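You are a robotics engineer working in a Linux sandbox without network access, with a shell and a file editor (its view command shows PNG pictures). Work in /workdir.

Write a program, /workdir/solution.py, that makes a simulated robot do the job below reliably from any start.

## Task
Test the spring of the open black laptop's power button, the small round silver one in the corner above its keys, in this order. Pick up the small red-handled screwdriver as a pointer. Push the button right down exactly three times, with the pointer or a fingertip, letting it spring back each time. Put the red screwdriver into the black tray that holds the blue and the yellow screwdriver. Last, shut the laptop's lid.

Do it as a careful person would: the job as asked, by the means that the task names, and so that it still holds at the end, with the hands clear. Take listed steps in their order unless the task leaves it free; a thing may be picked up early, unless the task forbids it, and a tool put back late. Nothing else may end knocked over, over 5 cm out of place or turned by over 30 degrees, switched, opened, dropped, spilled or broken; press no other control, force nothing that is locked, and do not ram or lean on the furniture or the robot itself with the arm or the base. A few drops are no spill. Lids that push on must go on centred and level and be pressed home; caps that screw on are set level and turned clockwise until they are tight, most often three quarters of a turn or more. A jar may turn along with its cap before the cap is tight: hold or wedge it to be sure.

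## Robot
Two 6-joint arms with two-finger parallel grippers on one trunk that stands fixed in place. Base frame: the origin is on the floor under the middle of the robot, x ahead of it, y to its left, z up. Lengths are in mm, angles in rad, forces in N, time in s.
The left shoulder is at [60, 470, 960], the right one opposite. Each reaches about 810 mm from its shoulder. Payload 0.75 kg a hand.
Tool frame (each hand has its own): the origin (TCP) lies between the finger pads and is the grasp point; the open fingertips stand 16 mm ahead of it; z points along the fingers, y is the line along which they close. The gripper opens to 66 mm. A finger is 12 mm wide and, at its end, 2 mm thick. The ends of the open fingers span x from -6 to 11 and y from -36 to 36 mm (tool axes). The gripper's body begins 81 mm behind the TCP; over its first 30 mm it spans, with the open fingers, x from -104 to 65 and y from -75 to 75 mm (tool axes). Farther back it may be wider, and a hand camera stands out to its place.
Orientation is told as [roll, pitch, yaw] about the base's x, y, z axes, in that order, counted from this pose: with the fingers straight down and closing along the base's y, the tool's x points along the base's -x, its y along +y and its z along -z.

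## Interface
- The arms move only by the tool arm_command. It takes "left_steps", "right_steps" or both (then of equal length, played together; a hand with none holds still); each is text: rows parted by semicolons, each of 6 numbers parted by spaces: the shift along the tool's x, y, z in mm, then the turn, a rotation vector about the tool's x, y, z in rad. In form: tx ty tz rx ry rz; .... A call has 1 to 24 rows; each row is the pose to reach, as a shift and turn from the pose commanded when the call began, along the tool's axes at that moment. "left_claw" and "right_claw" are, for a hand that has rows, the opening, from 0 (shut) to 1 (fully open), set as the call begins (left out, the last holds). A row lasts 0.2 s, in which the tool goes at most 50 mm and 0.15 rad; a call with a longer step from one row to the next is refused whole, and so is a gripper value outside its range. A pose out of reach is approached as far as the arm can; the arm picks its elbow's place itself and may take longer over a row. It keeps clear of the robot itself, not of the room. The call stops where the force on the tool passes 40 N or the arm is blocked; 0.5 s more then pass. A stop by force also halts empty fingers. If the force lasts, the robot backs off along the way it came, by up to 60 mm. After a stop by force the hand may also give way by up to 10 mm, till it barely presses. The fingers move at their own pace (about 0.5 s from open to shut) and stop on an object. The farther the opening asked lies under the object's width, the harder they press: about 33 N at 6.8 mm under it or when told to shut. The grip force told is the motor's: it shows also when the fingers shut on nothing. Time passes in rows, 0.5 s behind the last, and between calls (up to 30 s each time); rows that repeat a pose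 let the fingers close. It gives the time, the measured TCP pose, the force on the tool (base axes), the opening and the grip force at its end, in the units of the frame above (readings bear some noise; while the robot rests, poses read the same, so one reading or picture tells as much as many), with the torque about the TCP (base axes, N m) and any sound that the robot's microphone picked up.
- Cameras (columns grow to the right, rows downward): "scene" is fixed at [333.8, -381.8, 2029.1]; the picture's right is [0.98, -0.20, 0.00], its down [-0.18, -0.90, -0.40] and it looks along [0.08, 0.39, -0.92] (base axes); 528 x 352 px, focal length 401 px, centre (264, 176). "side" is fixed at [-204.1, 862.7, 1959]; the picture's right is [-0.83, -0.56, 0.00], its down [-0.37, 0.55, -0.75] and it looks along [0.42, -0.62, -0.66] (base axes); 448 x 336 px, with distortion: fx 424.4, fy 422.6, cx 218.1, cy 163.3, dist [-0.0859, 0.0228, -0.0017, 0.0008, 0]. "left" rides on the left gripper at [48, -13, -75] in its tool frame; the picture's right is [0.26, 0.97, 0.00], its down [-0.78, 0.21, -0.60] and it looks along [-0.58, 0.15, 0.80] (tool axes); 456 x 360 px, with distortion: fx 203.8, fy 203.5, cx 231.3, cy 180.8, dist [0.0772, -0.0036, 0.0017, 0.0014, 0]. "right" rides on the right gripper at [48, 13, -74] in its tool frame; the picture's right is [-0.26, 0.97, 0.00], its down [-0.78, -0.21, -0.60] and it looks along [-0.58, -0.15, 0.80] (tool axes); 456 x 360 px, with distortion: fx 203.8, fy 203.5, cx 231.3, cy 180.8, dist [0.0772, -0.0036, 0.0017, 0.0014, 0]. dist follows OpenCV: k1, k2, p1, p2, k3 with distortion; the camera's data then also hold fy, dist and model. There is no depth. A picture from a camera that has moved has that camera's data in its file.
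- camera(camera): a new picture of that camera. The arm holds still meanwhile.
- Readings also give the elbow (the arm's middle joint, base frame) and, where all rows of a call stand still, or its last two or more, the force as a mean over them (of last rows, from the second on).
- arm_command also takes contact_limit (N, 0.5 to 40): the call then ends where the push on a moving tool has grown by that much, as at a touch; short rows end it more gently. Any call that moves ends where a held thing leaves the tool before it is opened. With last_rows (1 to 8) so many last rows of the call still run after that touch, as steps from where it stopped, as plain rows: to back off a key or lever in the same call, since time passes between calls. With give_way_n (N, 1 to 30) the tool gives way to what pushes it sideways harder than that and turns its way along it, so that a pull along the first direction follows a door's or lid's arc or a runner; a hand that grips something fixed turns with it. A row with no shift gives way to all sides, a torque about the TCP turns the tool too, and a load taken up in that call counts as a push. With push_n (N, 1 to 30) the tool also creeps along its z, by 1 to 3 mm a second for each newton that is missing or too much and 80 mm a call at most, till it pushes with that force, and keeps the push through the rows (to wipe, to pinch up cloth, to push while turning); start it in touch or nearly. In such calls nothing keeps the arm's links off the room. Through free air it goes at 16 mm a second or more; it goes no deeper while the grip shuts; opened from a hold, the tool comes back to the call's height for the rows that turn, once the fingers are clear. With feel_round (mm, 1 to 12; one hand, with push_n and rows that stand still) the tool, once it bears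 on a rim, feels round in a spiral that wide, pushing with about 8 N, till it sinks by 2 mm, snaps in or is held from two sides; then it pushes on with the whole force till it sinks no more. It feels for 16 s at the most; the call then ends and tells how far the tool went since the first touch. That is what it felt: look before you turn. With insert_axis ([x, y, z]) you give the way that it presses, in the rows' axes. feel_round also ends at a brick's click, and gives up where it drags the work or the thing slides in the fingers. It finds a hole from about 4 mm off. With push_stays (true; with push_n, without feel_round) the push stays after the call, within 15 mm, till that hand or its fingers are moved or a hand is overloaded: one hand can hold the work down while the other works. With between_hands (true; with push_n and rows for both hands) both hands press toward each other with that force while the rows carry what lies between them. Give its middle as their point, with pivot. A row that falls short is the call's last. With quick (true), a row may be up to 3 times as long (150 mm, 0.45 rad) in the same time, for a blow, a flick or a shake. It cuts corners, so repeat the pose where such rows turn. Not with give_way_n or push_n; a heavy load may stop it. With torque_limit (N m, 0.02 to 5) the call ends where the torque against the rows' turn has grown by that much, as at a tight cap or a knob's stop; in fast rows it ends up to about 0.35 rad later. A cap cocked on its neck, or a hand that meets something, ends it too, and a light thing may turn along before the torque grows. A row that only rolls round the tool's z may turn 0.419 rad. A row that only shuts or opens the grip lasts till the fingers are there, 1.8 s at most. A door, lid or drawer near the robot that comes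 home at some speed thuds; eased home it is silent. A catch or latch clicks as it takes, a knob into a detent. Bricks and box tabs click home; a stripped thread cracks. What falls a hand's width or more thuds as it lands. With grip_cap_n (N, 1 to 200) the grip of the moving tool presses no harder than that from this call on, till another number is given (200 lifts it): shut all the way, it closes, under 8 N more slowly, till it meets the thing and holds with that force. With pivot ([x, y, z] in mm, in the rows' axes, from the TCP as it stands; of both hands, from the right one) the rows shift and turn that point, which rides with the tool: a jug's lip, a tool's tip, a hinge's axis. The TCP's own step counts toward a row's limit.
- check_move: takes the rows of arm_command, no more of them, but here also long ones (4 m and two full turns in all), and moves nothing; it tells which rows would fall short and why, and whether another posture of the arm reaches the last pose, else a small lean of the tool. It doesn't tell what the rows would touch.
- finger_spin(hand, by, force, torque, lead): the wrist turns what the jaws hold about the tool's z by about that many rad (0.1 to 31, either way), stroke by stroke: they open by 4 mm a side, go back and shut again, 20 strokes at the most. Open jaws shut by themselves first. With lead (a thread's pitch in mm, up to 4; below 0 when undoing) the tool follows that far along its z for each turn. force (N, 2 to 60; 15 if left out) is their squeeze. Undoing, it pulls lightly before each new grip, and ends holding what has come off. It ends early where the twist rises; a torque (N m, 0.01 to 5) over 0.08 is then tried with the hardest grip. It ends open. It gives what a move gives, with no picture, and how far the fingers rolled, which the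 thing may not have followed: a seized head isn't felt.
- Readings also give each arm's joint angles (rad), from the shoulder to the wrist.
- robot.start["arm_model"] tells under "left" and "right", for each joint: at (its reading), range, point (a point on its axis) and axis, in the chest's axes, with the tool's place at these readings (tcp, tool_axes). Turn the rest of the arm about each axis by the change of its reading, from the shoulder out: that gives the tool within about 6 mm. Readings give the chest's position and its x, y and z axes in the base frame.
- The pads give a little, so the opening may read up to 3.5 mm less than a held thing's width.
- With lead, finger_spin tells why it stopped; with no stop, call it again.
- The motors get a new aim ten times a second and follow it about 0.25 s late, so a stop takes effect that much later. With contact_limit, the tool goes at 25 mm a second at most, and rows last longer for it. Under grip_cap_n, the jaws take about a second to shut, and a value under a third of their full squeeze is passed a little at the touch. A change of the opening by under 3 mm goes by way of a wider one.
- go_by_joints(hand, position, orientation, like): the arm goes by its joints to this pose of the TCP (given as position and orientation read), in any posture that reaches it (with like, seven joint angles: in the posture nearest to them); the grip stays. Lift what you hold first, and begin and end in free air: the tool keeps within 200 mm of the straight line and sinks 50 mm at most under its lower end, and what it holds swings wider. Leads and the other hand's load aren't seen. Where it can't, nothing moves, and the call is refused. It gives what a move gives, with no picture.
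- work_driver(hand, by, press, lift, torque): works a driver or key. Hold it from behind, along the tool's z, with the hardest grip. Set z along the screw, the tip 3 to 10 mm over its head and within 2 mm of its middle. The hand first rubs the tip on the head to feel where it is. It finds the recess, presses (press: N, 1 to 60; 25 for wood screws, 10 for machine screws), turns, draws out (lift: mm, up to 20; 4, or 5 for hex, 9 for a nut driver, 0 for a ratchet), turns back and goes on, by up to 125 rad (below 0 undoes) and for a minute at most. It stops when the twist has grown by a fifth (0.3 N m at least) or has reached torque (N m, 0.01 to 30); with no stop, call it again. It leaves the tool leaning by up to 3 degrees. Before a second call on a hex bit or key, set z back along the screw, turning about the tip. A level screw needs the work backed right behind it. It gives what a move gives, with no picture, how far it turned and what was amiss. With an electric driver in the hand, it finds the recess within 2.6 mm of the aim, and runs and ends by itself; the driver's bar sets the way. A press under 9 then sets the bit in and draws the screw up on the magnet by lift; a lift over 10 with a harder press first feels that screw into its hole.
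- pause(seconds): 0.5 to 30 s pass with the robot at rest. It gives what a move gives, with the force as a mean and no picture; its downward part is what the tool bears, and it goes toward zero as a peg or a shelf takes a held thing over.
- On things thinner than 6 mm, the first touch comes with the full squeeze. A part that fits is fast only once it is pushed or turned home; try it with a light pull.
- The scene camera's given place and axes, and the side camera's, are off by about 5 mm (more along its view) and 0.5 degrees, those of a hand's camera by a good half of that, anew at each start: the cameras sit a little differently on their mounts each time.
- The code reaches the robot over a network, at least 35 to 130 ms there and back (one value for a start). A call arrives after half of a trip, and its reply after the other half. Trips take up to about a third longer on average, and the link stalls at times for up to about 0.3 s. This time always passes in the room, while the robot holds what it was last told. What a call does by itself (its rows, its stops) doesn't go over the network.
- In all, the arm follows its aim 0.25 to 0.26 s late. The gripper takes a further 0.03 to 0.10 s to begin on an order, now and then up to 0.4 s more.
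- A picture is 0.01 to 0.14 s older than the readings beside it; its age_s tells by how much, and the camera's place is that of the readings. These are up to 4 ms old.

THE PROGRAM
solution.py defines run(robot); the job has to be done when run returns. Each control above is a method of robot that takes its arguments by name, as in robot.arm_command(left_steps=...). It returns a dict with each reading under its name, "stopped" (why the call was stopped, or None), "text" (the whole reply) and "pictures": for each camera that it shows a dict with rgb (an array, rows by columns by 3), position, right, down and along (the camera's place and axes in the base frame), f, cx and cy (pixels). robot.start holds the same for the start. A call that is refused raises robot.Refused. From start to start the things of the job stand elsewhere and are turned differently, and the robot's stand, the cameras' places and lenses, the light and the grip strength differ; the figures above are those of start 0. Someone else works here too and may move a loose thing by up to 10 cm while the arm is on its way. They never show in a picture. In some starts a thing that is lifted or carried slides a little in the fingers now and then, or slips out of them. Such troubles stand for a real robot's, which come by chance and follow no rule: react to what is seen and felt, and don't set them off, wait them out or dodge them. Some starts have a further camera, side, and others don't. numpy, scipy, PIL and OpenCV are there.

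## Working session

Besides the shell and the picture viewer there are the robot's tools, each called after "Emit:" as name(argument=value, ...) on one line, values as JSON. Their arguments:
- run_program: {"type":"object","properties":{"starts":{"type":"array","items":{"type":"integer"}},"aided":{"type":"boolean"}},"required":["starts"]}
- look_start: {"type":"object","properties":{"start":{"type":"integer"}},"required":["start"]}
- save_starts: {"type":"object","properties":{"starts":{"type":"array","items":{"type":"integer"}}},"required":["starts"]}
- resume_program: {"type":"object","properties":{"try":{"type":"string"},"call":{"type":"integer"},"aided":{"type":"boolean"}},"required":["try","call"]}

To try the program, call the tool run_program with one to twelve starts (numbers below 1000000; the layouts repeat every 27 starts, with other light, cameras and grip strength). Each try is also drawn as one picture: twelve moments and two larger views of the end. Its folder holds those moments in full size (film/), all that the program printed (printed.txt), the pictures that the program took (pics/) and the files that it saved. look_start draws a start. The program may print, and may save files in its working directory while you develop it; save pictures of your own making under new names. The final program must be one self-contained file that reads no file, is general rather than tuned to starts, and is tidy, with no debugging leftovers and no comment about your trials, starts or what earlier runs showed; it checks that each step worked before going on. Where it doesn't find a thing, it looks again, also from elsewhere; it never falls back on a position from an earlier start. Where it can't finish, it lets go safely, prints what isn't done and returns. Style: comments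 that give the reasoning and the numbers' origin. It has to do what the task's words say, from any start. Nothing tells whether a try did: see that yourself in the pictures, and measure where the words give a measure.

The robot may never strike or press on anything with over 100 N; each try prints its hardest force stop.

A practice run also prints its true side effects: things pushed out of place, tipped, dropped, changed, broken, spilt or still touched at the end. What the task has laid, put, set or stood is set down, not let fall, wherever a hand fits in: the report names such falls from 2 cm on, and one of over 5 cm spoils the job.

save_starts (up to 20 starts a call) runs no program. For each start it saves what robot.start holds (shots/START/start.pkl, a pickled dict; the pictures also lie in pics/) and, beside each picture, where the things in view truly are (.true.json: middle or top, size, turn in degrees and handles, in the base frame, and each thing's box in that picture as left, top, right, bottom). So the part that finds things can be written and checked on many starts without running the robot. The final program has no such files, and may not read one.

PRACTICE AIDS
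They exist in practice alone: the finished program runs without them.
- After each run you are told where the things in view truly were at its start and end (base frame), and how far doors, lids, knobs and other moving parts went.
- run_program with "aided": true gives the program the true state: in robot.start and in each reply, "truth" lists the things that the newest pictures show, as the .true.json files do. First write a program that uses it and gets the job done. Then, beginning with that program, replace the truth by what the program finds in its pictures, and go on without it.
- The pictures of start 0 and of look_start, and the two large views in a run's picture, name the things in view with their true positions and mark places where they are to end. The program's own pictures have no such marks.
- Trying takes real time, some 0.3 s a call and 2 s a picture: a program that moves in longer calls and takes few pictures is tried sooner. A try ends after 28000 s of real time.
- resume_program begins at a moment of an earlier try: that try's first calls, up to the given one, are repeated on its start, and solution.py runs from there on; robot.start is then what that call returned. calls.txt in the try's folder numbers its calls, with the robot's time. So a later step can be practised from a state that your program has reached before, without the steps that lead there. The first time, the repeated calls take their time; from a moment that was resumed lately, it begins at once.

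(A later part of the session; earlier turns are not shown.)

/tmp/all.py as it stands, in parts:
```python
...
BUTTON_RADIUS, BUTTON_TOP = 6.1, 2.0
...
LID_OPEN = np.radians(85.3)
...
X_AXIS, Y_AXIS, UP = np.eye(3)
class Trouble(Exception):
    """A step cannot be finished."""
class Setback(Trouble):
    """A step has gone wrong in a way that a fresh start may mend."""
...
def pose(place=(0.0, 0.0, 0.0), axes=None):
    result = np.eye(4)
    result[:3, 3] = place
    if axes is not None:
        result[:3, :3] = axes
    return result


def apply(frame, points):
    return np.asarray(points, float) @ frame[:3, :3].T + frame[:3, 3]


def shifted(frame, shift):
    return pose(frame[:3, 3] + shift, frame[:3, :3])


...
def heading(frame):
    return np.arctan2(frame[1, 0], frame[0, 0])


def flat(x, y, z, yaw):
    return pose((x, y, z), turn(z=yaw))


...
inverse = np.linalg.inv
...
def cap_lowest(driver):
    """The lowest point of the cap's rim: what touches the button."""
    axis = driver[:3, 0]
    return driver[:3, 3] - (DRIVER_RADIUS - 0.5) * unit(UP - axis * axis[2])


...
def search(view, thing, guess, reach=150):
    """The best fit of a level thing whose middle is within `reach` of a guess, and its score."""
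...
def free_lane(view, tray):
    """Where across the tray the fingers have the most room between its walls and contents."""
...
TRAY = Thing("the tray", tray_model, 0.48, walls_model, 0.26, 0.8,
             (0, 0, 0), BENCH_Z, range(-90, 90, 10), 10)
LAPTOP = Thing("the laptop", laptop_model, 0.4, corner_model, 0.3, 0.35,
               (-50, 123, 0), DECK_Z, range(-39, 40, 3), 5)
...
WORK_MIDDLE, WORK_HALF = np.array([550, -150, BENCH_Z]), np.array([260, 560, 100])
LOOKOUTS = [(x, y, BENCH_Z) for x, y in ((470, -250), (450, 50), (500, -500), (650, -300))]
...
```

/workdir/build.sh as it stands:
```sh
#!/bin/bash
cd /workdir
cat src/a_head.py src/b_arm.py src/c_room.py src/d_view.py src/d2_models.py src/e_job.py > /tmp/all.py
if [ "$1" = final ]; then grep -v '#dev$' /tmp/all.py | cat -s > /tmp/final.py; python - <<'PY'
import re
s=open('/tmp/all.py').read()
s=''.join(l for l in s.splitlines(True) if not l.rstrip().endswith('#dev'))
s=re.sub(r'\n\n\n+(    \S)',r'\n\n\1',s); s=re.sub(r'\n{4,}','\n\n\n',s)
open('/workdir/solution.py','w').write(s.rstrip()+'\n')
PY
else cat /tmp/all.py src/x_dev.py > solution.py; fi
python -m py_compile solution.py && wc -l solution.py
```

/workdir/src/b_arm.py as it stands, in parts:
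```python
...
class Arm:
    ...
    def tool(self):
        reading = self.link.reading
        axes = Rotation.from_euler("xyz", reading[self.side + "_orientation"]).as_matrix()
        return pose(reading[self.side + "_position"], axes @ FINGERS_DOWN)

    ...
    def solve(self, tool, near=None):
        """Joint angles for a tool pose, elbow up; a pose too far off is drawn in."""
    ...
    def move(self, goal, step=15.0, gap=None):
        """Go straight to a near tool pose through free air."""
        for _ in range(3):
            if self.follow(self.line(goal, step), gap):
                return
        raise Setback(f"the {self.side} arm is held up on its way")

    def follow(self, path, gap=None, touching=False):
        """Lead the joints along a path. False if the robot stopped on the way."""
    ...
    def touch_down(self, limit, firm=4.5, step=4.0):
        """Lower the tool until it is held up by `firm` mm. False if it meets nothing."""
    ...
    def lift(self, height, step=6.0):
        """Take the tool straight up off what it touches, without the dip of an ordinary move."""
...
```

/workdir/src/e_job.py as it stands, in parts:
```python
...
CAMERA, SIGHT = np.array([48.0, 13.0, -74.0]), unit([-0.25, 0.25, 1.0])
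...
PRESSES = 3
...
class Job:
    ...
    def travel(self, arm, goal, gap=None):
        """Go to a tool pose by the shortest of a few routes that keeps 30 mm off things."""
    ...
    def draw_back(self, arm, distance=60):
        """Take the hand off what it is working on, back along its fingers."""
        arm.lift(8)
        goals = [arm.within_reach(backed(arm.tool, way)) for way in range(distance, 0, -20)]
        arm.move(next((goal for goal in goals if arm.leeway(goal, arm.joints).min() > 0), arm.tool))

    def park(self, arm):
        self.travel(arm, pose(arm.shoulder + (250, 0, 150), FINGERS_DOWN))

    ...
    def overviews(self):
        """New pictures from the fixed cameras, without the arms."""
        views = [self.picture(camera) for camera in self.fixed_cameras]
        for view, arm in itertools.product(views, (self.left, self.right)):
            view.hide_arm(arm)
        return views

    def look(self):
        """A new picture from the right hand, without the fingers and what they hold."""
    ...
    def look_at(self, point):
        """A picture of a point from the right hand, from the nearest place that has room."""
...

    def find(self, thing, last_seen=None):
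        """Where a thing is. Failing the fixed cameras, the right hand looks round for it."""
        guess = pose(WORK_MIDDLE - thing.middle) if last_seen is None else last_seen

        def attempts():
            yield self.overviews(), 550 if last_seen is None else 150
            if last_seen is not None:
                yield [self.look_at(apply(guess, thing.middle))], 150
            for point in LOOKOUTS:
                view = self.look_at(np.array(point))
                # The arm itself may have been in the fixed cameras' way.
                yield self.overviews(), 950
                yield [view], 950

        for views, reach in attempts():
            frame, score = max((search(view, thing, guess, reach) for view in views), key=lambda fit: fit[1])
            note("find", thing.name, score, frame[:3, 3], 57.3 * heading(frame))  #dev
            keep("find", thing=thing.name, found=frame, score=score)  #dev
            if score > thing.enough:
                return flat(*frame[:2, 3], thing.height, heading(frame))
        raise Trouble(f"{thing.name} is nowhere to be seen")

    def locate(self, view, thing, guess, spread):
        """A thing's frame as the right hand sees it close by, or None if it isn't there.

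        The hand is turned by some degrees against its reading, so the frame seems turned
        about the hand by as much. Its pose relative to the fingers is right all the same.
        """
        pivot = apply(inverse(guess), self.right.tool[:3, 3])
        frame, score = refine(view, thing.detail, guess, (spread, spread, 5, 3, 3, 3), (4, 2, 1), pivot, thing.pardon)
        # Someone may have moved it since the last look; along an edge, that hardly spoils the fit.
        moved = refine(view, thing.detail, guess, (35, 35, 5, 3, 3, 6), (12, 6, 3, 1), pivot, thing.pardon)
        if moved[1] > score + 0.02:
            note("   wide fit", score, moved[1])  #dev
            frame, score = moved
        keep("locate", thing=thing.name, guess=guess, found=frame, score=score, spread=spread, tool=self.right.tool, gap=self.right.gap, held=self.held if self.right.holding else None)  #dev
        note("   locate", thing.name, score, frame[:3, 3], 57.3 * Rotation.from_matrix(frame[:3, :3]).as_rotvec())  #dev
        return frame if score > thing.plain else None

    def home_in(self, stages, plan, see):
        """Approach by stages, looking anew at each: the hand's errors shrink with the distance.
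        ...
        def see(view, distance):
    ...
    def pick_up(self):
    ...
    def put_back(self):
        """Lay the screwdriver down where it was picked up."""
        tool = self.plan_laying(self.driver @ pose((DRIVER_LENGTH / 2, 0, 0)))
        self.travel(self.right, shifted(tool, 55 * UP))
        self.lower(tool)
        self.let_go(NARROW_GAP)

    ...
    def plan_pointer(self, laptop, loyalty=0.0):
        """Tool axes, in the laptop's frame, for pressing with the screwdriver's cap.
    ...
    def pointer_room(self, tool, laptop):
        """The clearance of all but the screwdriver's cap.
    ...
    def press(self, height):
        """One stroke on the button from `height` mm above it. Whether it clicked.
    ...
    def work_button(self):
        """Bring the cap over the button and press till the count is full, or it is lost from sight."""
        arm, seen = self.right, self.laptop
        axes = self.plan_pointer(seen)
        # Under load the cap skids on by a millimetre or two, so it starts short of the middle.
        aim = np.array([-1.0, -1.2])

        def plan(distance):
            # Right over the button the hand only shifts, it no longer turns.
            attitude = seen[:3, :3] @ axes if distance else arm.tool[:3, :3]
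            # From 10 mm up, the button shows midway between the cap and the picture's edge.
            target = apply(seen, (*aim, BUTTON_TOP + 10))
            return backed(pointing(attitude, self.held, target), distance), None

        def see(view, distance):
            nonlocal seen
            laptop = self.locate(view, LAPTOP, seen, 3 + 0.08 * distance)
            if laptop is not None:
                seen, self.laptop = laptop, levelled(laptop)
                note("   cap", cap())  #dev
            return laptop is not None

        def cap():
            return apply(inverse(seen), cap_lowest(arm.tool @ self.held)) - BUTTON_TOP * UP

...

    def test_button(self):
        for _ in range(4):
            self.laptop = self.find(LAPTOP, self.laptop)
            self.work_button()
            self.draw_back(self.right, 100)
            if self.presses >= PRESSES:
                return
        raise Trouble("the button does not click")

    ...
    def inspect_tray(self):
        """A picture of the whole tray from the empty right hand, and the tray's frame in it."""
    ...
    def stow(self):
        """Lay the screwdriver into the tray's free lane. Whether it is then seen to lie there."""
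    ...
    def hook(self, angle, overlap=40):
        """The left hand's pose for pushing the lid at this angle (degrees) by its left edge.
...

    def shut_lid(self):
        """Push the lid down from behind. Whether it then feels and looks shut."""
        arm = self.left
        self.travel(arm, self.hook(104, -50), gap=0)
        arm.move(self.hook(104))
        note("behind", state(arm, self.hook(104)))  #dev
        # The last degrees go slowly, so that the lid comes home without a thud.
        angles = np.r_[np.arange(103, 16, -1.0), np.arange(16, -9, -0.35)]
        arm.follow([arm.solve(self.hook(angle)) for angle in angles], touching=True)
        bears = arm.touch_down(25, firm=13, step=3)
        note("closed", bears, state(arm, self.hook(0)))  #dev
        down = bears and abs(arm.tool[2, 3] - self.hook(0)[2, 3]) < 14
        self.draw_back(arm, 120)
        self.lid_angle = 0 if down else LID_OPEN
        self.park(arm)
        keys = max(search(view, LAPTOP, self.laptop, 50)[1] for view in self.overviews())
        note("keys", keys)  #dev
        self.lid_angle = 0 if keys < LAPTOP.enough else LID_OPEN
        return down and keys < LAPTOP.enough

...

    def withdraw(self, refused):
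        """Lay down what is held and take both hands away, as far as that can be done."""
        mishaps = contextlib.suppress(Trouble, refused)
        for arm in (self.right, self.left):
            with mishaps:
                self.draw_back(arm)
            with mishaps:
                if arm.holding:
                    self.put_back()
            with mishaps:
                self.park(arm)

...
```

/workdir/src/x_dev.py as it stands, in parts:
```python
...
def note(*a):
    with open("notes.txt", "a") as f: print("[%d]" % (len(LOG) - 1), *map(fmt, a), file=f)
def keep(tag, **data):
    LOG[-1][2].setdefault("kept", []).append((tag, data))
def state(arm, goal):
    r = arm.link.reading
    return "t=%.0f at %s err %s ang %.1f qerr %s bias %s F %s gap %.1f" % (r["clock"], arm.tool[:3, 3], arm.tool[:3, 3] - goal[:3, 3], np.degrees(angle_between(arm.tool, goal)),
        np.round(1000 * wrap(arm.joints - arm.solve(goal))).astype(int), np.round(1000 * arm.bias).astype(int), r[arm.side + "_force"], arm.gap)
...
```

```bash
cd /workdir && python - <<'E'
p='/workdir/src/e_job.py'; s=open(p).read()

# --- finding
old=s[s.index('    def find(self, thing, last_seen=None):'):s.index('    def locate(self, view, thing, guess, spread):')]
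new='''    def sight(self, thing, views, guess, reach=150):
        """A thing's frame in whichever of these pictures shows it best, or None."""
        frame, score = max((search(view, thing, guess, reach) for view in views), key=lambda fit: fit[1])
        note("sight", thing.name, score, frame[:3, 3], 57.3 * heading(frame))  #dev
        keep("find", thing=thing.name, found=frame, score=score)  #dev
        return flat(*frame[:2, 3], thing.height, heading(frame)) if score > thing.enough else None

    def find(self, thing, last_seen=None):
        """Where a thing is. Failing the fixed cameras, the right hand looks round for it."""
        guess = pose(WORK_MIDDLE - thing.middle) if last_seen is None else last_seen

        def attempts():
            yield self.overviews(), 550 if last_seen is None else 150
            if last_seen is not None:
                yield [self.look_at(apply(guess, thing.middle))], 150
            for point in LOOKOUTS:
                view = self.look_at(np.array(point))
                # The arm itself may have been in the fixed cameras' way.
                yield self.overviews(), 950
                yield [view], 950

        for views, reach in attempts():
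            frame = self.sight(thing, views, guess, reach)
            if frame is not None:
                return frame
        raise Trouble(f"{thing.name} is nowhere to be seen")

'''
s=s.replace(old,new)

# --- aim after a miss
old=s[s.index('        def cap():\n'):s.index('    def test_button(self):')]
new='''        def cap(tool):
            return apply(inverse(seen), cap_lowest(tool @ self.held))

        def landing():
            """Where the cap bears on the deck: the camera is surer of its bearing than its distance."""
            eye, point = apply(inverse(seen) @ arm.tool, CAMERA), cap(arm.tool)
            return eye + (point - eye) * (eye[2] - BUTTON_TOP / 2) / (eye[2] - point[2])

        if not self.home_in([(110, 30)], plan, see):
            return
        axes = self.plan_pointer(seen, loyalty=3.0)
        stages = [(90, 15), (50, 9), (20, 5), (0, 2.5)]
        for _ in range(PRESSES + 2):
            if self.presses >= PRESSES or not self.home_in(stages, plan, see):
                return
            stages, above = stages[-1:], arm.tool
            height = cap(above)[2] - BUTTON_TOP
            if self.pointer_room(shifted(above, -height * UP), seen) < 2:
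                raise Setback("the pointer has no room beside the lid")
            before = self.link.clicks
            try:
                if not self.press(height) and see(self.look(), 0):
                    aim = np.clip(cap(above) - landing(), -7, 7)[:2]
                    note("missed", landing(), aim)  #dev
                note("pressed", self.link.clicks, cap(arm.tool))  #dev
                # Left slowly, the button chatters and is pressed again.
                arm.lift(12, step=60)
                note("lifted", self.link.clicks, cap(arm.tool))  #dev
            finally:
                self.presses += self.link.clicks - before

'''
s=s.replace(old,new)
s=s.replace('note("   cap", cap())  #dev','note("   cap", cap(arm.tool))  #dev')
s=s.replace('''        # Under load the cap skids on by a millimetre or two, so it starts short of the middle.
        aim = np.array([-1.0, -1.2])
''','''        # The cap aims a little short of the button's middle, away from the lid.
        aim = np.array([-0.5, -0.7])
''')

# --- lid
old=s[s.index('    def shut_lid(self):'):s.index('    def withdraw(self, refused):')]
new='''    def see_keys(self):
        """Whether the fixed cameras show the laptop's keys. If so, its frame is renewed."""
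        laptop = self.sight(LAPTOP, self.overviews(), self.laptop)
        if laptop is not None:
            self.laptop, self.lid_angle = laptop, LID_OPEN
        return laptop is not None

    def shut_lid(self):
        """Push the lid down from behind. Whether it then feels and looks shut."""
        arm = self.left
        for _ in range(3):
            beside = self.hook(104, -50)
            self.travel(arm, beside, gap=0)
            # The fixed cameras differ by up to 25 mm; beyond that, the laptop has been moved.
            if not self.see_keys() or np.linalg.norm((self.hook(104, -50) - beside)[:3, 3]) < 25:
                break
        arm.move(self.hook(104))
        note("behind", state(arm, self.hook(104)))  #dev
        # The last degrees go slowly, to ease the lid home.
        angles = np.r_[np.arange(103, 16, -1.0), np.arange(16, -9, -0.35)]
        arm.follow([arm.solve(self.hook(angle)) for angle in angles], touching=True)
        bears = arm.touch_down(25, firm=13, step=3)
        note("closed", bears, state(arm, self.hook(0)))  #dev
        down = bears and abs(arm.tool[2, 3] - self.hook(0)[2, 3]) < 14
        self.draw_back(arm, 120)
        self.lid_angle = 0 if down else LID_OPEN
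        self.park(arm)
        self.shut = not self.see_keys() and down
        return self.shut

    # -- all of it ------------------------------------------------------------
    def persist(self, arm, step, tries, complaint):
        """Repeat a step till it succeeds, drawing its hand back after any setback."""
        for _ in range(tries):
            try:
                if step():
                    return
            except Setback as setback:
                note("SETBACK", setback, arm.holding, arm.tool[:3, 3])  #dev
                complaint = str(setback)
                self.draw_back(arm)
        raise Trouble(complaint)

    def survey(self):
        self.laptop = self.find(LAPTOP, self.laptop)
        self.tray = self.find(TRAY, self.tray)
        self.lane = free_lane(*self.inspect_tray())
        return True

    def use_driver(self):
        """From a fresh grip on the screwdriver, do whatever is left to do with it."""
        if self.right.holding:
            self.put_back()
        self.pick_up()
        if self.presses < PRESSES:
            self.test_button()
        self.stowed = self.stow()
        return self.stowed

    def make_way(self):
        """Find the laptop once more, and take the right hand out of its lid's way."""
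        self.park(self.right)
        if not self.see_keys():
            self.laptop = self.find(LAPTOP, self.laptop)
            self.park(self.right)
        return True

    def run(self):
        self.persist(self.right, self.survey, 3, "the bench cannot be surveyed")
        self.persist(self.right, self.use_driver, 8, "the red screwdriver does not stay in the tray")
        self.persist(self.right, self.make_way, 3, "the right hand cannot make way")
        self.persist(self.left, self.shut_lid, 3, "the lid does not shut")

'''
s=s.replace(old,new)
open(p,'w').write(s)
E
./build.sh
```

```text
1488 solution.py
```

Emit:
run_program(starts=[42,44,45,48,50,51,52,65,67,69], aided=true)

```text
start 42: the program ran to its end; ended at 224 s after 92 calls; force stops 0; side effects: none; picture: runs/024_start42/film.png
truly, at the start (base frame, mm): precision screwdriver middle [515.0, -396.0, 887.0], turned -98.0 degrees; screwdriver tray top [422.0, -285.0, 884.0], turned -78.0 degrees; laptop lid middle [433.0, 50.0, 1017.0], turned to 85.3 degrees (shut 0.0, open 120.0); scrubbing brush middle [397.0, 550.0, 922.0], turned 0.0 degrees; vice jaw middle [310.0, 740.0, 950.0], slid to 0.0 (shut 0.0, open 80.0); precision screwdriver middle [428.0, -323.0, 891.0], turned -81.0 degrees; screwdriver tray middle [422.0, -285.0, 900.0], turned -81.0 degrees; vice screw bar middle [235.0, 740.0, 926.0], turned to 0.0 degrees (shut 0.0, open -200.0); precision screwdriver middle [420.0, -271.0, 891.0], turned -81.0 degrees; edge connector strip middle [398.0, 241.0, 881.0], turned -114.0 degrees; spray bottle trigger middle [545.0, 748.0, 1105.0], turned to -0.0 degrees (shut 0.0, open 20.0); memory board middle [489.0, 291.0, 881.0], turned 2.0 degrees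; plastic offcut middle [505.0, -224.0, 922.0], turned -133.0 degrees; coax socket middle [560.0, 288.0, 885.0], turned -38.0 degrees; board fragment middle [600.0, -550.0, 884.0], turned -90.0 degrees; coax socket middle [589.0, 310.0, 885.0], turned -140.0 degrees
truly, at the end (base frame, mm): precision screwdriver middle [420.0, -292.0, 891.0], turned -81.0 degrees; screwdriver tray top [422.0, -288.0, 884.0], turned -78.0 degrees; laptop lid middle [331.0, 42.0, 912.0], turned to -0.0 degrees (shut 0.0, open 120.0); scrubbing brush middle [397.0, 550.0, 922.0], turned 0.0 degrees; precision screwdriver middle [428.0, -326.0, 891.0], turned -81.0 degrees; screwdriver tray middle [422.0, -288.0, 900.0], turned -81.0 degrees; vice jaw middle [310.0, 740.0, 950.0], slid to 0.0 (shut 0.0, open 80.0); edge connector strip middle [398.0, 241.0, 881.0], turned -114.0 degrees; precision screwdriver middle [419.0, -268.0, 891.0], turned -80.0 degrees; vice screw bar middle [235.0, 740.0, 926.0], turned to 0.0 degrees (shut 0.0, open -200.0); memory board middle [489.0, 291.0, 881.0], turned 2.0 degrees; spray bottle trigger middle [545.0, 748.0, 1105.0], turned to -0.0 degrees (shut 0.0, open 20.0); plastic offcut middle [506.0, -228.0, 922.0], turned -133.0 degrees; coax socket middle [560.0, 288.0, 885.0], turned -38.0 degrees; board fragment middle [600.0, -550.0, 884.0], turned -90.0 degrees; coax socket middle [589.0, 310.0, 885.0], turned -140.0 degrees
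truly, parts that move: laptop lid turns from 0 (shut) to 120 (open) degrees: 85.3 at the start, -0 to 85.3 on the way, -0 at the end; vice jaw slides from 0 (shut) to 80 (open) mm: 0 at the start, 0 to 0 on the way, 0 at the end; vice screw bar turns from 0 (shut) to -200 (open) degrees: 0 at the start, 0 to 0 on the way, 0 at the end; spray bottle trigger turns from 0 (shut) to 20 (open) degrees: -0 at the start, -0 to -0 on the way, -0 at the end; laptop power button slides from 0 (shut) to 1 (open) mm: -0 at the start, -0 to 1.1 on the way, -0 at the end
All done.

start 44: the program ran to its end; ended at 308 s after 132 calls; force stops 0; side effects: none; picture: runs/024_start44/film.png
truly, at the start (base frame, mm): precision screwdriver middle [467.0, -442.0, 887.0], turned 8.0 degrees; screwdriver tray top [441.0, -272.0, 884.0], turned 103.0 degrees; laptop lid middle [483.0, 50.0, 1017.0], turned to 85.3 degrees (shut 0.0, open 120.0); plastic offcut middle [359.0, -335.0, 922.0], turned 49.0 degrees; scrubbing brush middle [447.0, 550.0, 922.0], turned 0.0 degrees; precision screwdriver middle [443.0, -286.0, 891.0], turned 100.0 degrees; vice jaw middle [360.0, 740.0, 950.0], slid to 0.0 (shut 0.0, open 80.0); vice screw bar middle [285.0, 740.0, 926.0], turned to 0.0 degrees (shut 0.0, open -200.0); screwdriver tray middle [441.0, -272.0, 900.0], turned 100.0 degrees; precision screwdriver middle [434.0, -235.0, 891.0], turned 100.0 degrees; memory board middle [539.0, 291.0, 881.0], turned 2.0 degrees
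truly, at the end (base frame, mm): precision screwdriver middle [441.0, -260.0, 891.0], turned 100.0 degrees; screwdriver tray top [441.0, -272.0, 884.0], turned 103.0 degrees; laptop lid middle [381.0, 42.0, 912.0], turned to -0.0 degrees (shut 0.0, open 120.0); plastic offcut middle [359.0, -335.0, 922.0], turned 49.0 degrees; scrubbing brush middle [447.0, 550.0, 922.0], turned 0.0 degrees; precision screwdriver middle [443.0, -286.0, 891.0], turned 100.0 degrees; vice jaw middle [360.0, 740.0, 950.0], slid to 0.0 (shut 0.0, open 80.0); screwdriver tray middle [441.0, -272.0, 900.0], turned 100.0 degrees; vice screw bar middle [285.0, 740.0, 926.0], turned to 0.0 degrees (shut 0.0, open -200.0); precision screwdriver middle [434.0, -235.0, 891.0], turned 100.0 degrees; memory board middle [539.0, 291.0, 881.0], turned 2.0 degrees; coax socket middle [610.0, 288.0, 885.0], turned -38.0 degrees; antenna lead middle [392.0, -137.0, 870.0]; antenna lead middle [412.0, -143.0, 868.0]; board fragment middle [650.0, -550.0, 884.0], turned -90.0 degrees; coax socket middle [639.0, 310.0, 885.0], turned -140.0 degrees
truly, parts that move: laptop lid turns from 0 (shut) to 120 (open) degrees: 85.3 at the start, -0 to 85.3 on the way, -0 at the end; vice jaw slides from 0 (shut) to 80 (open) mm: 0 at the start, 0 to 0 on the way, 0 at the end; vice screw bar turns from 0 (shut) to -200 (open) degrees: 0 at the start, 0 to 0 on the way, 0 at the end; laptop power button slides from 0 (shut) to 1 (open) mm: -0 at the start, -0 to 1.1 on the way, -0 at the end; disk eraser switch turns from -22 (shut) to 22 (open) degrees: -22 at the start, -22 to -22 on the way, -22 at the end; spray bottle trigger turns from 0 (shut) to 20 (open) degrees: -0 at the start, -0 to -0 on the way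, -0 at the end
All done.

start 45: the program ran to its end; ended at 230 s after 94 calls; force stops 0; side effects: none; picture: runs/024_start45/film.png
truly, at the start (base frame, mm): precision screwdriver middle [578.0, -395.0, 887.0], turned -35.0 degrees; screwdriver tray top [428.0, -251.0, 884.0], turned 94.0 degrees; laptop lid middle [433.0, 50.0, 1017.0], turned to 85.3 degrees (shut 0.0, open 120.0); scrubbing brush middle [397.0, 550.0, 922.0], turned 0.0 degrees; plastic offcut middle [336.0, -299.0, 922.0], turned 39.0 degrees; vice jaw middle [310.0, 740.0, 950.0], slid to 0.0 (shut 0.0, open 80.0); precision screwdriver middle [428.0, -265.0, 891.0], turned 91.0 degrees; vice screw bar middle [235.0, 740.0, 926.0], turned to 0.0 degrees (shut 0.0, open -200.0); screwdriver tray middle [428.0, -251.0, 900.0], turned 90.0 degrees; edge connector strip middle [398.0, 241.0, 881.0], turned -114.0 degrees; spray bottle trigger middle [545.0, 748.0, 1105.0], turned to -0.0 degrees (shut 0.0, open 20.0); memory board middle [489.0, 291.0, 881.0], turned 2.0 degrees; precision screwdriver middle [428.0, -213.0, 891.0], turned 91.0 degrees; board fragment middle [600.0, -550.0, 884.0], turned -90.0 degrees; coax socket middle [589.0, 310.0, 885.0], turned -140.0 degrees; coax socket middle [553.0, 249.0, 885.0], turned -76.0 degrees
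truly, at the end (base frame, mm): precision screwdriver middle [427.0, -232.0, 891.0], turned 91.0 degrees; screwdriver tray top [428.0, -249.0, 884.0], turned 94.0 degrees; laptop lid middle [332.0, 41.0, 912.0], turned to -0.0 degrees (shut 0.0, open 120.0); scrubbing brush middle [397.0, 550.0, 922.0], turned 0.0 degrees; plastic offcut middle [336.0, -294.0, 922.0], turned 38.0 degrees; vice jaw middle [310.0, 740.0, 950.0], slid to 0.0 (shut 0.0, open 80.0); precision screwdriver middle [428.0, -264.0, 891.0], turned 91.0 degrees; edge connector strip middle [398.0, 241.0, 881.0], turned -114.0 degrees; screwdriver tray middle [428.0, -249.0, 900.0], turned 90.0 degrees; vice screw bar middle [235.0, 740.0, 926.0], turned to 0.0 degrees (shut 0.0, open -200.0); memory board middle [489.0, 291.0, 881.0], turned 2.0 degrees; precision screwdriver middle [428.0, -213.0, 891.0], turned 90.0 degrees; spray bottle trigger middle [545.0, 748.0, 1105.0], turned to -0.0 degrees (shut 0.0, open 20.0); board fragment middle [600.0, -550.0, 884.0], turned -90.0 degrees; coax socket middle [589.0, 310.0, 885.0], turned -140.0 degrees; coax socket middle [553.0, 249.0, 885.0], turned -76.0 degrees
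truly, parts that move: laptop lid turns from 0 (shut) to 120 (open) degrees: 85.3 at the start, -0 to 85.3 on the way, -0 at the end; vice jaw slides from 0 (shut) to 80 (open) mm: 0 at the start, 0 to 0 on the way, 0 at the end; vice screw bar turns from 0 (shut) to -200 (open) degrees: 0 at the start, 0 to 0 on the way, 0 at the end; spray bottle trigger turns from 0 (shut) to 20 (open) degrees: -0 at the start, -0 to -0 on the way, -0 at the end; laptop power button slides from 0 (shut) to 1 (open) mm: -0 at the start, -0 to 1.1 on the way, -0 at the end
All done.

start 48: the program ran to its end; ended at 240 s after 100 calls; force stops 0; side effects: none; picture: runs/024_start48/film.png
truly, at the start (base frame, mm): precision screwdriver middle [624.0, -381.0, 887.0], turned 97.0 degrees; screwdriver tray top [482.0, -260.0, 884.0], turned -103.0 degrees; laptop lid middle [533.0, 50.0, 1017.0], turned to 85.3 degrees (shut 0.0, open 120.0); scrubbing brush middle [497.0, 550.0, 922.0], turned 0.0 degrees; vice screw bar middle [335.0, 740.0, 926.0], turned to 0.0 degrees (shut 0.0, open -200.0); vice jaw middle [410.0, 740.0, 950.0], slid to 0.0 (shut 0.0, open 80.0); precision screwdriver middle [471.0, -296.0, 891.0], turned -106.0 degrees; screwdriver tray middle [482.0, -260.0, 900.0], turned -106.0 degrees; precision screwdriver middle [486.0, -247.0, 891.0], turned -106.0 degrees; plastic offcut middle [584.0, -240.0, 922.0], turned -158.0 degrees; memory board middle [589.0, 291.0, 881.0], turned 2.0 degrees; spray bottle trigger middle [645.0, 748.0, 1105.0], turned to -0.0 degrees (shut 0.0, open 20.0)
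truly, at the end (base frame, mm): precision screwdriver middle [477.0, -265.0, 891.0], turned 74.0 degrees; screwdriver tray top [483.0, -259.0, 884.0], turned -103.0 degrees; laptop lid middle [432.0, 41.0, 912.0], turned to -0.0 degrees (shut 0.0, open 120.0); scrubbing brush middle [497.0, 550.0, 922.0], turned 0.0 degrees; vice screw bar middle [335.0, 740.0, 926.0], turned to 0.0 degrees (shut 0.0, open -200.0); vice jaw middle [410.0, 740.0, 950.0], slid to 0.0 (shut 0.0, open 80.0); precision screwdriver middle [472.0, -296.0, 891.0], turned -106.0 degrees; screwdriver tray middle [483.0, -259.0, 900.0], turned -106.0 degrees; precision screwdriver middle [488.0, -239.0, 891.0], turned -106.0 degrees; memory board middle [589.0, 291.0, 881.0], turned 2.0 degrees; plastic offcut middle [584.0, -239.0, 922.0], turned -158.0 degrees; spray bottle trigger middle [645.0, 748.0, 1105.0], turned to -0.0 degrees (shut 0.0, open 20.0); antenna lead middle [462.0, -143.0, 868.0]
truly, parts that move: laptop lid turns from 0 (shut) to 120 (open) degrees: 85.3 at the start, -0 to 85.3 on the way, -0 at the end; vice screw bar turns from 0 (shut) to -200 (open) degrees: 0 at the start, 0 to 0 on the way, 0 at the end; vice jaw slides from 0 (shut) to 80 (open) mm: 0 at the start, 0 to 0 on the way, 0 at the end; spray bottle trigger turns from 0 (shut) to 20 (open) degrees: -0 at the start, -0 to -0 on the way, -0 at the end; disk eraser switch turns from -22 (shut) to 22 (open) degrees: -22 at the start, -22 to -22 on the way, -22 at the end; laptop power button slides from 0 (shut) to 1 (open) mm: -0 at the start, -0 to 1.1 on the way, -0 at the end
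All done.

start 50: the program ran to its end; ended at 219 s after 93 calls; force stops 0; side effects: none; picture: runs/024_start50/film.png
truly, at the start (base frame, mm): precision screwdriver middle [495.0, -365.0, 887.0], turned 173.0 degrees; screwdriver tray top [437.0, -187.0, 884.0], turned 92.0 degrees; laptop lid middle [483.0, 100.0, 1017.0], turned to 85.3 degrees (shut 0.0, open 120.0); scrubbing brush middle [447.0, 600.0, 922.0], turned 0.0 degrees; plastic offcut middle [344.0, -233.0, 922.0], turned 37.0 degrees; vice jaw middle [360.0, 790.0, 950.0], slid to 0.0 (shut 0.0, open 80.0); memory board middle [539.0, 341.0, 881.0], turned 2.0 degrees; precision screwdriver middle [437.0, -201.0, 891.0], turned 89.0 degrees; vice screw bar middle [285.0, 790.0, 926.0], turned to 0.0 degrees (shut 0.0, open -200.0); screwdriver tray middle [437.0, -187.0, 900.0], turned 89.0 degrees; coax socket middle [588.0, 320.0, 885.0], turned -76.0 degrees; precision screwdriver middle [438.0, -149.0, 891.0], turned 89.0 degrees; coax socket middle [610.0, 338.0, 885.0], turned -38.0 degrees; coax socket middle [618.0, 319.0, 885.0], turned -22.0 degrees; board fragment middle [650.0, -500.0, 884.0], turned -90.0 degrees; coax socket middle [639.0, 360.0, 885.0], turned -140.0 degrees
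truly, at the end (base frame, mm): precision screwdriver middle [435.0, -173.0, 891.0], turned -91.0 degrees; screwdriver tray top [437.0, -189.0, 884.0], turned 92.0 degrees; laptop lid middle [382.0, 92.0, 912.0], turned to -0.0 degrees (shut 0.0, open 120.0); scrubbing brush middle [447.0, 600.0, 922.0], turned 0.0 degrees; plastic offcut middle [344.0, -234.0, 922.0], turned 37.0 degrees; memory board middle [539.0, 341.0, 881.0], turned 2.0 degrees; precision screwdriver middle [436.0, -204.0, 891.0], turned 89.0 degrees; vice jaw middle [360.0, 790.0, 950.0], slid to 0.0 (shut 0.0, open 80.0); vice screw bar middle [285.0, 790.0, 926.0], turned to 0.0 degrees (shut 0.0, open -200.0); screwdriver tray middle [437.0, -189.0, 900.0], turned 88.0 degrees; precision screwdriver middle [438.0, -158.0, 891.0], turned 89.0 degrees; coax socket middle [610.0, 338.0, 885.0], turned -38.0 degrees; coax socket middle [618.0, 319.0, 885.0], turned -22.0 degrees; coax socket middle [639.0, 360.0, 885.0], turned -140.0 degrees; board fragment middle [650.0, -500.0, 884.0], turned -90.0 degrees; plastic offcut middle [653.0, 355.0, 891.0], turned -76.0 degrees
truly, parts that move: laptop lid turns from 0 (shut) to 120 (open) degrees: 85.3 at the start, -0 to 85.3 on the way, -0 at the end; vice jaw slides from 0 (shut) to 80 (open) mm: 0 at the start, 0 to 0 on the way, 0 at the end; vice screw bar turns from 0 (shut) to -200 (open) degrees: 0 at the start, 0 to 0 on the way, 0 at the end; disk eraser switch turns from -22 (shut) to 22 (open) degrees: -22 at the start, -22 to -22 on the way, -22 at the end; laptop power button slides from 0 (shut) to 1 (open) mm: -0 at the start, -0 to 1.1 on the way, -0 at the end
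All done.

start 51: the program ran to its end; ended at 227 s after 96 calls; force stops 0; side effects: none; picture: runs/024_start51/film.png
truly, at the start (base frame, mm): precision screwdriver middle [518.0, -496.0, 887.0], turned -92.0 degrees; screwdriver tray top [454.0, -326.0, 884.0], turned 66.0 degrees; laptop lid middle [483.0, 50.0, 1017.0], turned to 85.3 degrees (shut 0.0, open 120.0); plastic offcut middle [351.0, -326.0, 922.0], turned 11.0 degrees; scrubbing brush middle [447.0, 550.0, 922.0], turned 0.0 degrees; precision screwdriver middle [448.0, -338.0, 891.0], turned 63.0 degrees; screwdriver tray middle [454.0, -326.0, 900.0], turned 63.0 degrees; vice jaw middle [360.0, 740.0, 950.0], slid to 0.0 (shut 0.0, open 80.0); vice screw bar middle [285.0, 740.0, 926.0], turned to 0.0 degrees (shut 0.0, open -200.0); precision screwdriver middle [471.0, -292.0, 891.0], turned 63.0 degrees; edge connector strip middle [448.0, 241.0, 881.0], turned -114.0 degrees; memory board middle [539.0, 291.0, 881.0], turned 2.0 degrees; spray bottle trigger middle [595.0, 748.0, 1105.0], turned to -0.0 degrees (shut 0.0, open 20.0)
truly, at the end (base frame, mm): precision screwdriver middle [460.0, -314.0, 891.0], turned -121.0 degrees; screwdriver tray top [456.0, -324.0, 884.0], turned 67.0 degrees; laptop lid middle [381.0, 42.0, 912.0], turned to -0.0 degrees (shut 0.0, open 120.0); plastic offcut middle [352.0, -326.0, 922.0], turned 12.0 degrees; scrubbing brush middle [447.0, 550.0, 922.0], turned 0.0 degrees; precision screwdriver middle [448.0, -338.0, 891.0], turned 63.0 degrees; screwdriver tray middle [456.0, -324.0, 900.0], turned 64.0 degrees; vice jaw middle [360.0, 740.0, 950.0], slid to 0.0 (shut 0.0, open 80.0); precision screwdriver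 middle [472.0, -291.0, 891.0], turned 63.0 degrees; vice screw bar middle [285.0, 740.0, 926.0], turned to 0.0 degrees (shut 0.0, open -200.0); edge connector strip middle [448.0, 241.0, 881.0], turned -114.0 degrees; memory board middle [539.0, 291.0, 881.0], turned 2.0 degrees; antenna lead middle [412.0, -143.0, 868.0]; board fragment middle [650.0, -550.0, 884.0], turned -90.0 degrees; coax socket middle [639.0, 310.0, 885.0], turned -140.0 degrees; plastic offcut middle [653.0, 305.0, 891.0], turned -76.0 degrees
truly, parts that move: laptop lid turns from 0 (shut) to 120 (open) degrees: 85.3 at the start, -0 to 85.3 on the way, -0 at the end; vice jaw slides from 0 (shut) to 80 (open) mm: 0 at the start, 0 to 0 on the way, 0 at the end; vice screw bar turns from 0 (shut) to -200 (open) degrees: 0 at the start, 0 to 0 on the way, 0 at the end; spray bottle trigger turns from 0 (shut) to 20 (open) degrees: -0 at the start, -0 to -0 on the way, -0 at the end; disk eraser switch turns from -22 (shut) to 22 (open) degrees: -22 at the start, -22 to -22 on the way, -22 at the end; laptop power button slides from 0 (shut) to 1 (open) mm: -0 at the start, -0 to 1.1 on the way, -0 at the end; erase button slides from 0 (shut) to 3 (open) mm: -0 at the start, -0 to -0 on the way, -0 at the end
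All done.

start 52: the program ran to its end; ended at 222 s after 90 calls; force stops 0; side effects: none; picture: runs/024_start52/film.png
truly, at the start (base frame, mm): precision screwdriver middle [600.0, -409.0, 887.0], turned 56.0 degrees; screwdriver tray top [481.0, -252.0, 884.0], turned -96.0 degrees; laptop lid middle [483.0, 50.0, 1017.0], turned to 85.3 degrees (shut 0.0, open 120.0); scrubbing brush middle [447.0, 550.0, 922.0], turned 0.0 degrees; vice jaw middle [360.0, 740.0, 950.0], slid to 0.0 (shut 0.0, open 80.0); vice screw bar middle [285.0, 740.0, 926.0], turned to 0.0 degrees (shut 0.0, open -200.0); precision screwdriver middle [475.0, -289.0, 891.0], turned -100.0 degrees; edge connector strip middle [448.0, 241.0, 881.0], turned -114.0 degrees; screwdriver tray middle [481.0, -252.0, 900.0], turned -100.0 degrees; memory board middle [539.0, 291.0, 881.0], turned 2.0 degrees; precision screwdriver middle [483.0, -238.0, 891.0], turned -100.0 degrees; plastic offcut middle [580.0, -221.0, 922.0], turned -151.0 degrees
truly, at the end (base frame, mm): precision screwdriver middle [476.0, -261.0, 891.0], turned -100.0 degrees; screwdriver tray top [481.0, -252.0, 884.0], turned -96.0 degrees; laptop lid middle [382.0, 42.0, 912.0], turned to -0.0 degrees (shut 0.0, open 120.0); scrubbing brush middle [447.0, 550.0, 922.0], turned 0.0 degrees; vice jaw middle [360.0, 740.0, 950.0], slid to 0.0 (shut 0.0, open 80.0); vice screw bar middle [285.0, 740.0, 926.0], turned to 0.0 degrees (shut 0.0, open -200.0); precision screwdriver middle [475.0, -289.0, 891.0], turned -100.0 degrees; edge connector strip middle [448.0, 241.0, 881.0], turned -114.0 degrees; screwdriver tray middle [481.0, -252.0, 900.0], turned -100.0 degrees; memory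 board middle [539.0, 291.0, 881.0], turned 2.0 degrees; precision screwdriver middle [486.0, -222.0, 891.0], turned 81.0 degrees; spray bottle trigger middle [595.0, 748.0, 1105.0], turned to -0.0 degrees (shut 0.0, open 20.0); plastic offcut middle [580.0, -221.0, 922.0], turned -151.0 degrees; antenna lead middle [412.0, -142.0, 868.0]; board fragment middle [650.0, -550.0, 884.0], turned -90.0 degrees; board fragment middle [617.0, -243.0, 896.0], turned 131.0 degrees
truly, parts that move: laptop lid turns from 0 (shut) to 120 (open) degrees: 85.3 at the start, -0 to 85.3 on the way, -0 at the end; vice jaw slides from 0 (shut) to 80 (open) mm: 0 at the start, 0 to 0 on the way, 0 at the end; vice screw bar turns from 0 (shut) to -200 (open) degrees: 0 at the start, 0 to 0 on the way, 0 at the end; laptop power button slides from 0 (shut) to 1 (open) mm: -0 at the start, -0 to 1.1 on the way, -0 at the end; spray bottle trigger turns from 0 (shut) to 20 (open) degrees: -0 at the start, -0 to -0 on the way, -0 at the end
All done.

start 65: the program ran to its end; ended at 224 s after 97 calls; force stops 0; side effects: none; picture: runs/024_start65/film.png
truly, at the start (base frame, mm): precision screwdriver middle [483.0, -377.0, 887.0], turned 97.0 degrees; screwdriver tray top [532.0, -241.0, 884.0], turned -90.0 degrees; laptop lid middle [533.0, 50.0, 1017.0], turned to 85.3 degrees (shut 0.0, open 120.0); scrubbing brush middle [497.0, 550.0, 922.0], turned 0.0 degrees; vice screw bar middle [335.0, 740.0, 926.0], turned to 0.0 degrees (shut 0.0, open -200.0); vice jaw middle [410.0, 740.0, 950.0], slid to 0.0 (shut 0.0, open 80.0); precision screwdriver middle [530.0, -279.0, 891.0], turned -93.0 degrees; screwdriver tray middle [532.0, -241.0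, 900.0], turned -93.0 degrees; precision screwdriver middle [533.0, -227.0, 891.0], turned -93.0 degrees; spray bottle trigger middle [645.0, 748.0, 1105.0], turned to -0.0 degrees (shut 0.0, open 20.0)
truly, at the end (base frame, mm): precision screwdriver middle [532.0, -247.0, 891.0], turned -94.0 degrees; screwdriver tray top [533.0, -237.0, 884.0], turned -91.0 degrees; laptop lid middle [431.0, 42.0, 912.0], turned to -0.0 degrees (shut 0.0, open 120.0); scrubbing brush middle [497.0, 550.0, 922.0], turned 0.0 degrees; vice screw bar middle [335.0, 740.0, 926.0], turned to 0.0 degrees (shut 0.0, open -200.0); vice jaw middle [410.0, 740.0, 950.0], slid to 0.0 (shut 0.0, open 80.0); precision screwdriver middle [531.0, -267.0, 891.0], turned -145.0 degrees; screwdriver tray middle [533.0, -237.0, 900.0], turned -94.0 degrees; precision screwdriver middle [534.0, -217.0, 891.0], turned -94.0 degrees; spray bottle trigger middle [645.0, 748.0, 1105.0], turned to -0.0 degrees (shut 0.0, open 20.0)
truly, parts that move: laptop lid turns from 0 (shut) to 120 (open) degrees: 85.3 at the start, -0 to 85.3 on the way, -0 at the end; vice screw bar turns from 0 (shut) to -200 (open) degrees: 0 at the start, 0 to 0 on the way, 0 at the end; vice jaw slides from 0 (shut) to 80 (open) mm: 0 at the start, 0 to 0 on the way, 0 at the end; spray bottle trigger turns from 0 (shut) to 20 (open) degrees: -0 at the start, -0 to -0 on the way, -0 at the end; laptop power button slides from 0 (shut) to 1 (open) mm: -0 at the start, -0 to 1.1 on the way, -0 at the end
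All done.

start 67: the program ran to its end; ended at 220 s after 87 calls; force stops 0; side effects: none; picture: runs/024_start67/film.png
truly, at the start (base frame, mm): precision screwdriver middle [558.0, -468.0, 887.0], turned 37.0 degrees; screwdriver tray top [452.0, -270.0, 884.0], turned 117.0 degrees; laptop lid middle [483.0, 50.0, 1017.0], turned to 85.3 degrees (shut 0.0, open 120.0); plastic offcut middle [387.0, -350.0, 922.0], turned 62.0 degrees; scrubbing brush middle [447.0, 550.0, 922.0], turned 0.0 degrees; vice jaw middle [360.0, 740.0, 950.0], slid to 0.0 (shut 0.0, open 80.0); precision screwdriver middle [458.0, -283.0, 891.0], turned 114.0 degrees; vice screw bar middle [285.0, 740.0, 926.0], turned to 0.0 degrees (shut 0.0, open -200.0); screwdriver tray middle [452.0, -270.0, 900.0], turned 113.0 degrees; precision screwdriver middle [437.0, -235.0, 891.0], turned 114.0 degrees; edge connector strip middle [448.0, 241.0, 881.0], turned -114.0 degrees; memory board middle [539.0, 291.0, 881.0], turned 2.0 degrees
truly, at the end (base frame, mm): precision screwdriver middle [446.0, -258.0, 891.0], turned 113.0 degrees; screwdriver tray top [454.0, -274.0, 884.0], turned 117.0 degrees; laptop lid middle [382.0, 41.0, 912.0], turned to -0.0 degrees (shut 0.0, open 120.0); plastic offcut middle [391.0, -358.0, 922.0], turned 62.0 degrees; scrubbing brush middle [447.0, 550.0, 922.0], turned 0.0 degrees; precision screwdriver middle [459.0, -286.0, 891.0], turned 114.0 degrees; vice jaw middle [360.0, 740.0, 950.0], slid to 0.0 (shut 0.0, open 80.0); vice screw bar middle [285.0, 740.0, 926.0], turned to 0.0 degrees (shut 0.0, open -200.0); screwdriver tray middle [454.0, -274.0, 900.0], turned 114.0 degrees; precision screwdriver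 middle [437.0, -234.0, 891.0], turned 111.0 degrees; edge connector strip middle [448.0, 241.0, 881.0], turned -114.0 degrees; memory board middle [539.0, 291.0, 881.0], turned 2.0 degrees; spray bottle trigger middle [595.0, 748.0, 1105.0], turned to -0.0 degrees (shut 0.0, open 20.0); antenna lead middle [412.0, -143.0, 868.0]; board fragment middle [650.0, -550.0, 884.0], turned -90.0 degrees; board fragment middle [617.0, -243.0, 896.0], turned 131.0 degrees
truly, parts that move: laptop lid turns from 0 (shut) to 120 (open) degrees: 85.3 at the start, -0 to 85.3 on the way, -0 at the end; vice jaw slides from 0 (shut) to 80 (open) mm: 0 at the start, 0 to 0 on the way, 0 at the end; vice screw bar turns from 0 (shut) to -200 (open) degrees: 0 at the start, 0 to 0 on the way, 0 at the end; laptop power button slides from 0 (shut) to 1 (open) mm: -0 at the start, -0 to 1.1 on the way, -0 at the end; disk eraser switch turns from -22 (shut) to 22 (open) degrees: -22 at the start, -22 to -22 on the way, -22 at the end; spray bottle trigger turns from 0 (shut) to 20 (open) degrees: -0 at the start, -0 to -0 on the way, -0 at the end
All done.

start 69: the program ran to its end; ended at 239 s after 104 calls; force stops 0; side effects: none; picture: runs/024_start69/film.png
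truly, at the start (base frame, mm): precision screwdriver middle [515.0, -396.0, 887.0], turned -98.0 degrees; screwdriver tray top [422.0, -285.0, 884.0], turned -78.0 degrees; laptop lid middle [433.0, 50.0, 1017.0], turned to 85.3 degrees (shut 0.0, open 120.0); scrubbing brush middle [397.0, 550.0, 922.0], turned 0.0 degrees; vice jaw middle [310.0, 740.0, 950.0], slid to 0.0 (shut 0.0, open 80.0); precision screwdriver middle [428.0, -323.0, 891.0], turned -81.0 degrees; screwdriver tray middle [422.0, -285.0, 900.0], turned -81.0 degrees; vice screw bar middle [235.0, 740.0, 926.0], turned to 0.0 degrees (shut 0.0, open -200.0); precision screwdriver middle [420.0, -271.0, 891.0], turned -81.0 degrees; edge connector strip middle [398.0, 241.0, 881.0], turned -114.0 degrees; spray bottle trigger middle [545.0, 748.0, 1105.0], turned to -0.0 degrees (shut 0.0, open 20.0); memory board middle [489.0, 291.0, 881.0], turned 2.0 degrees; plastic offcut middle [505.0, -224.0, 922.0], turned -133.0 degrees; board fragment middle [600.0, -550.0, 884.0], turned -90.0 degrees; coax socket middle [589.0, 310.0, 885.0], turned -140.0 degrees; board fragment middle [567.0, -243.0, 896.0], turned 131.0 degrees
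truly, at the end (base frame, mm): precision screwdriver middle [423.0, -296.0, 891.0], turned -82.0 degrees; screwdriver tray top [423.0, -288.0, 884.0], turned -78.0 degrees; laptop lid middle [332.0, 42.0, 912.0], turned to -0.0 degrees (shut 0.0, open 120.0); scrubbing brush middle [397.0, 550.0, 922.0], turned 0.0 degrees; precision screwdriver middle [428.0, -325.0, 891.0], turned -81.0 degrees; screwdriver tray middle [423.0, -288.0, 900.0], turned -81.0 degrees; vice jaw middle [310.0, 740.0, 950.0], slid to 0.0 (shut 0.0, open 80.0); edge connector strip middle [398.0, 241.0, 881.0], turned -114.0 degrees; vice screw bar middle [235.0, 740.0, 926.0], turned to 0.0 degrees (shut 0.0, open -200.0); memory board middle [489.0, 291.0, 881.0], turned 2.0 degrees; precision screwdriver middle [417.0, -254.0, 891.0], turned 100.0 degrees; spray bottle trigger middle [545.0, 748.0, 1105.0], turned to -0.0 degrees (shut 0.0, open 20.0); plastic offcut middle [506.0, -228.0, 922.0], turned -133.0 degrees; board fragment middle [600.0, -550.0, 884.0], turned -90.0 degrees; coax socket middle [589.0, 310.0, 885.0], turned -140.0 degrees; plastic offcut middle [603.0, 305.0, 891.0], turned -76.0 degrees
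truly, parts that move: laptop lid turns from 0 (shut) to 120 (open) degrees: 85.3 at the start, -0 to 85.3 on the way, -0 at the end; vice jaw slides from 0 (shut) to 80 (open) mm: 0 at the start, 0 to 0 on the way, 0 at the end; vice screw bar turns from 0 (shut) to -200 (open) degrees: 0 at the start, 0 to 0 on the way, 0 at the end; spray bottle trigger turns from 0 (shut) to 20 (open) degrees: -0 at the start, -0 to -0 on the way, -0 at the end; laptop power button slides from 0 (shut) to 1 (open) mm: -0 at the start, -0 to 1.1 on the way, -0 at the end
All done.
```

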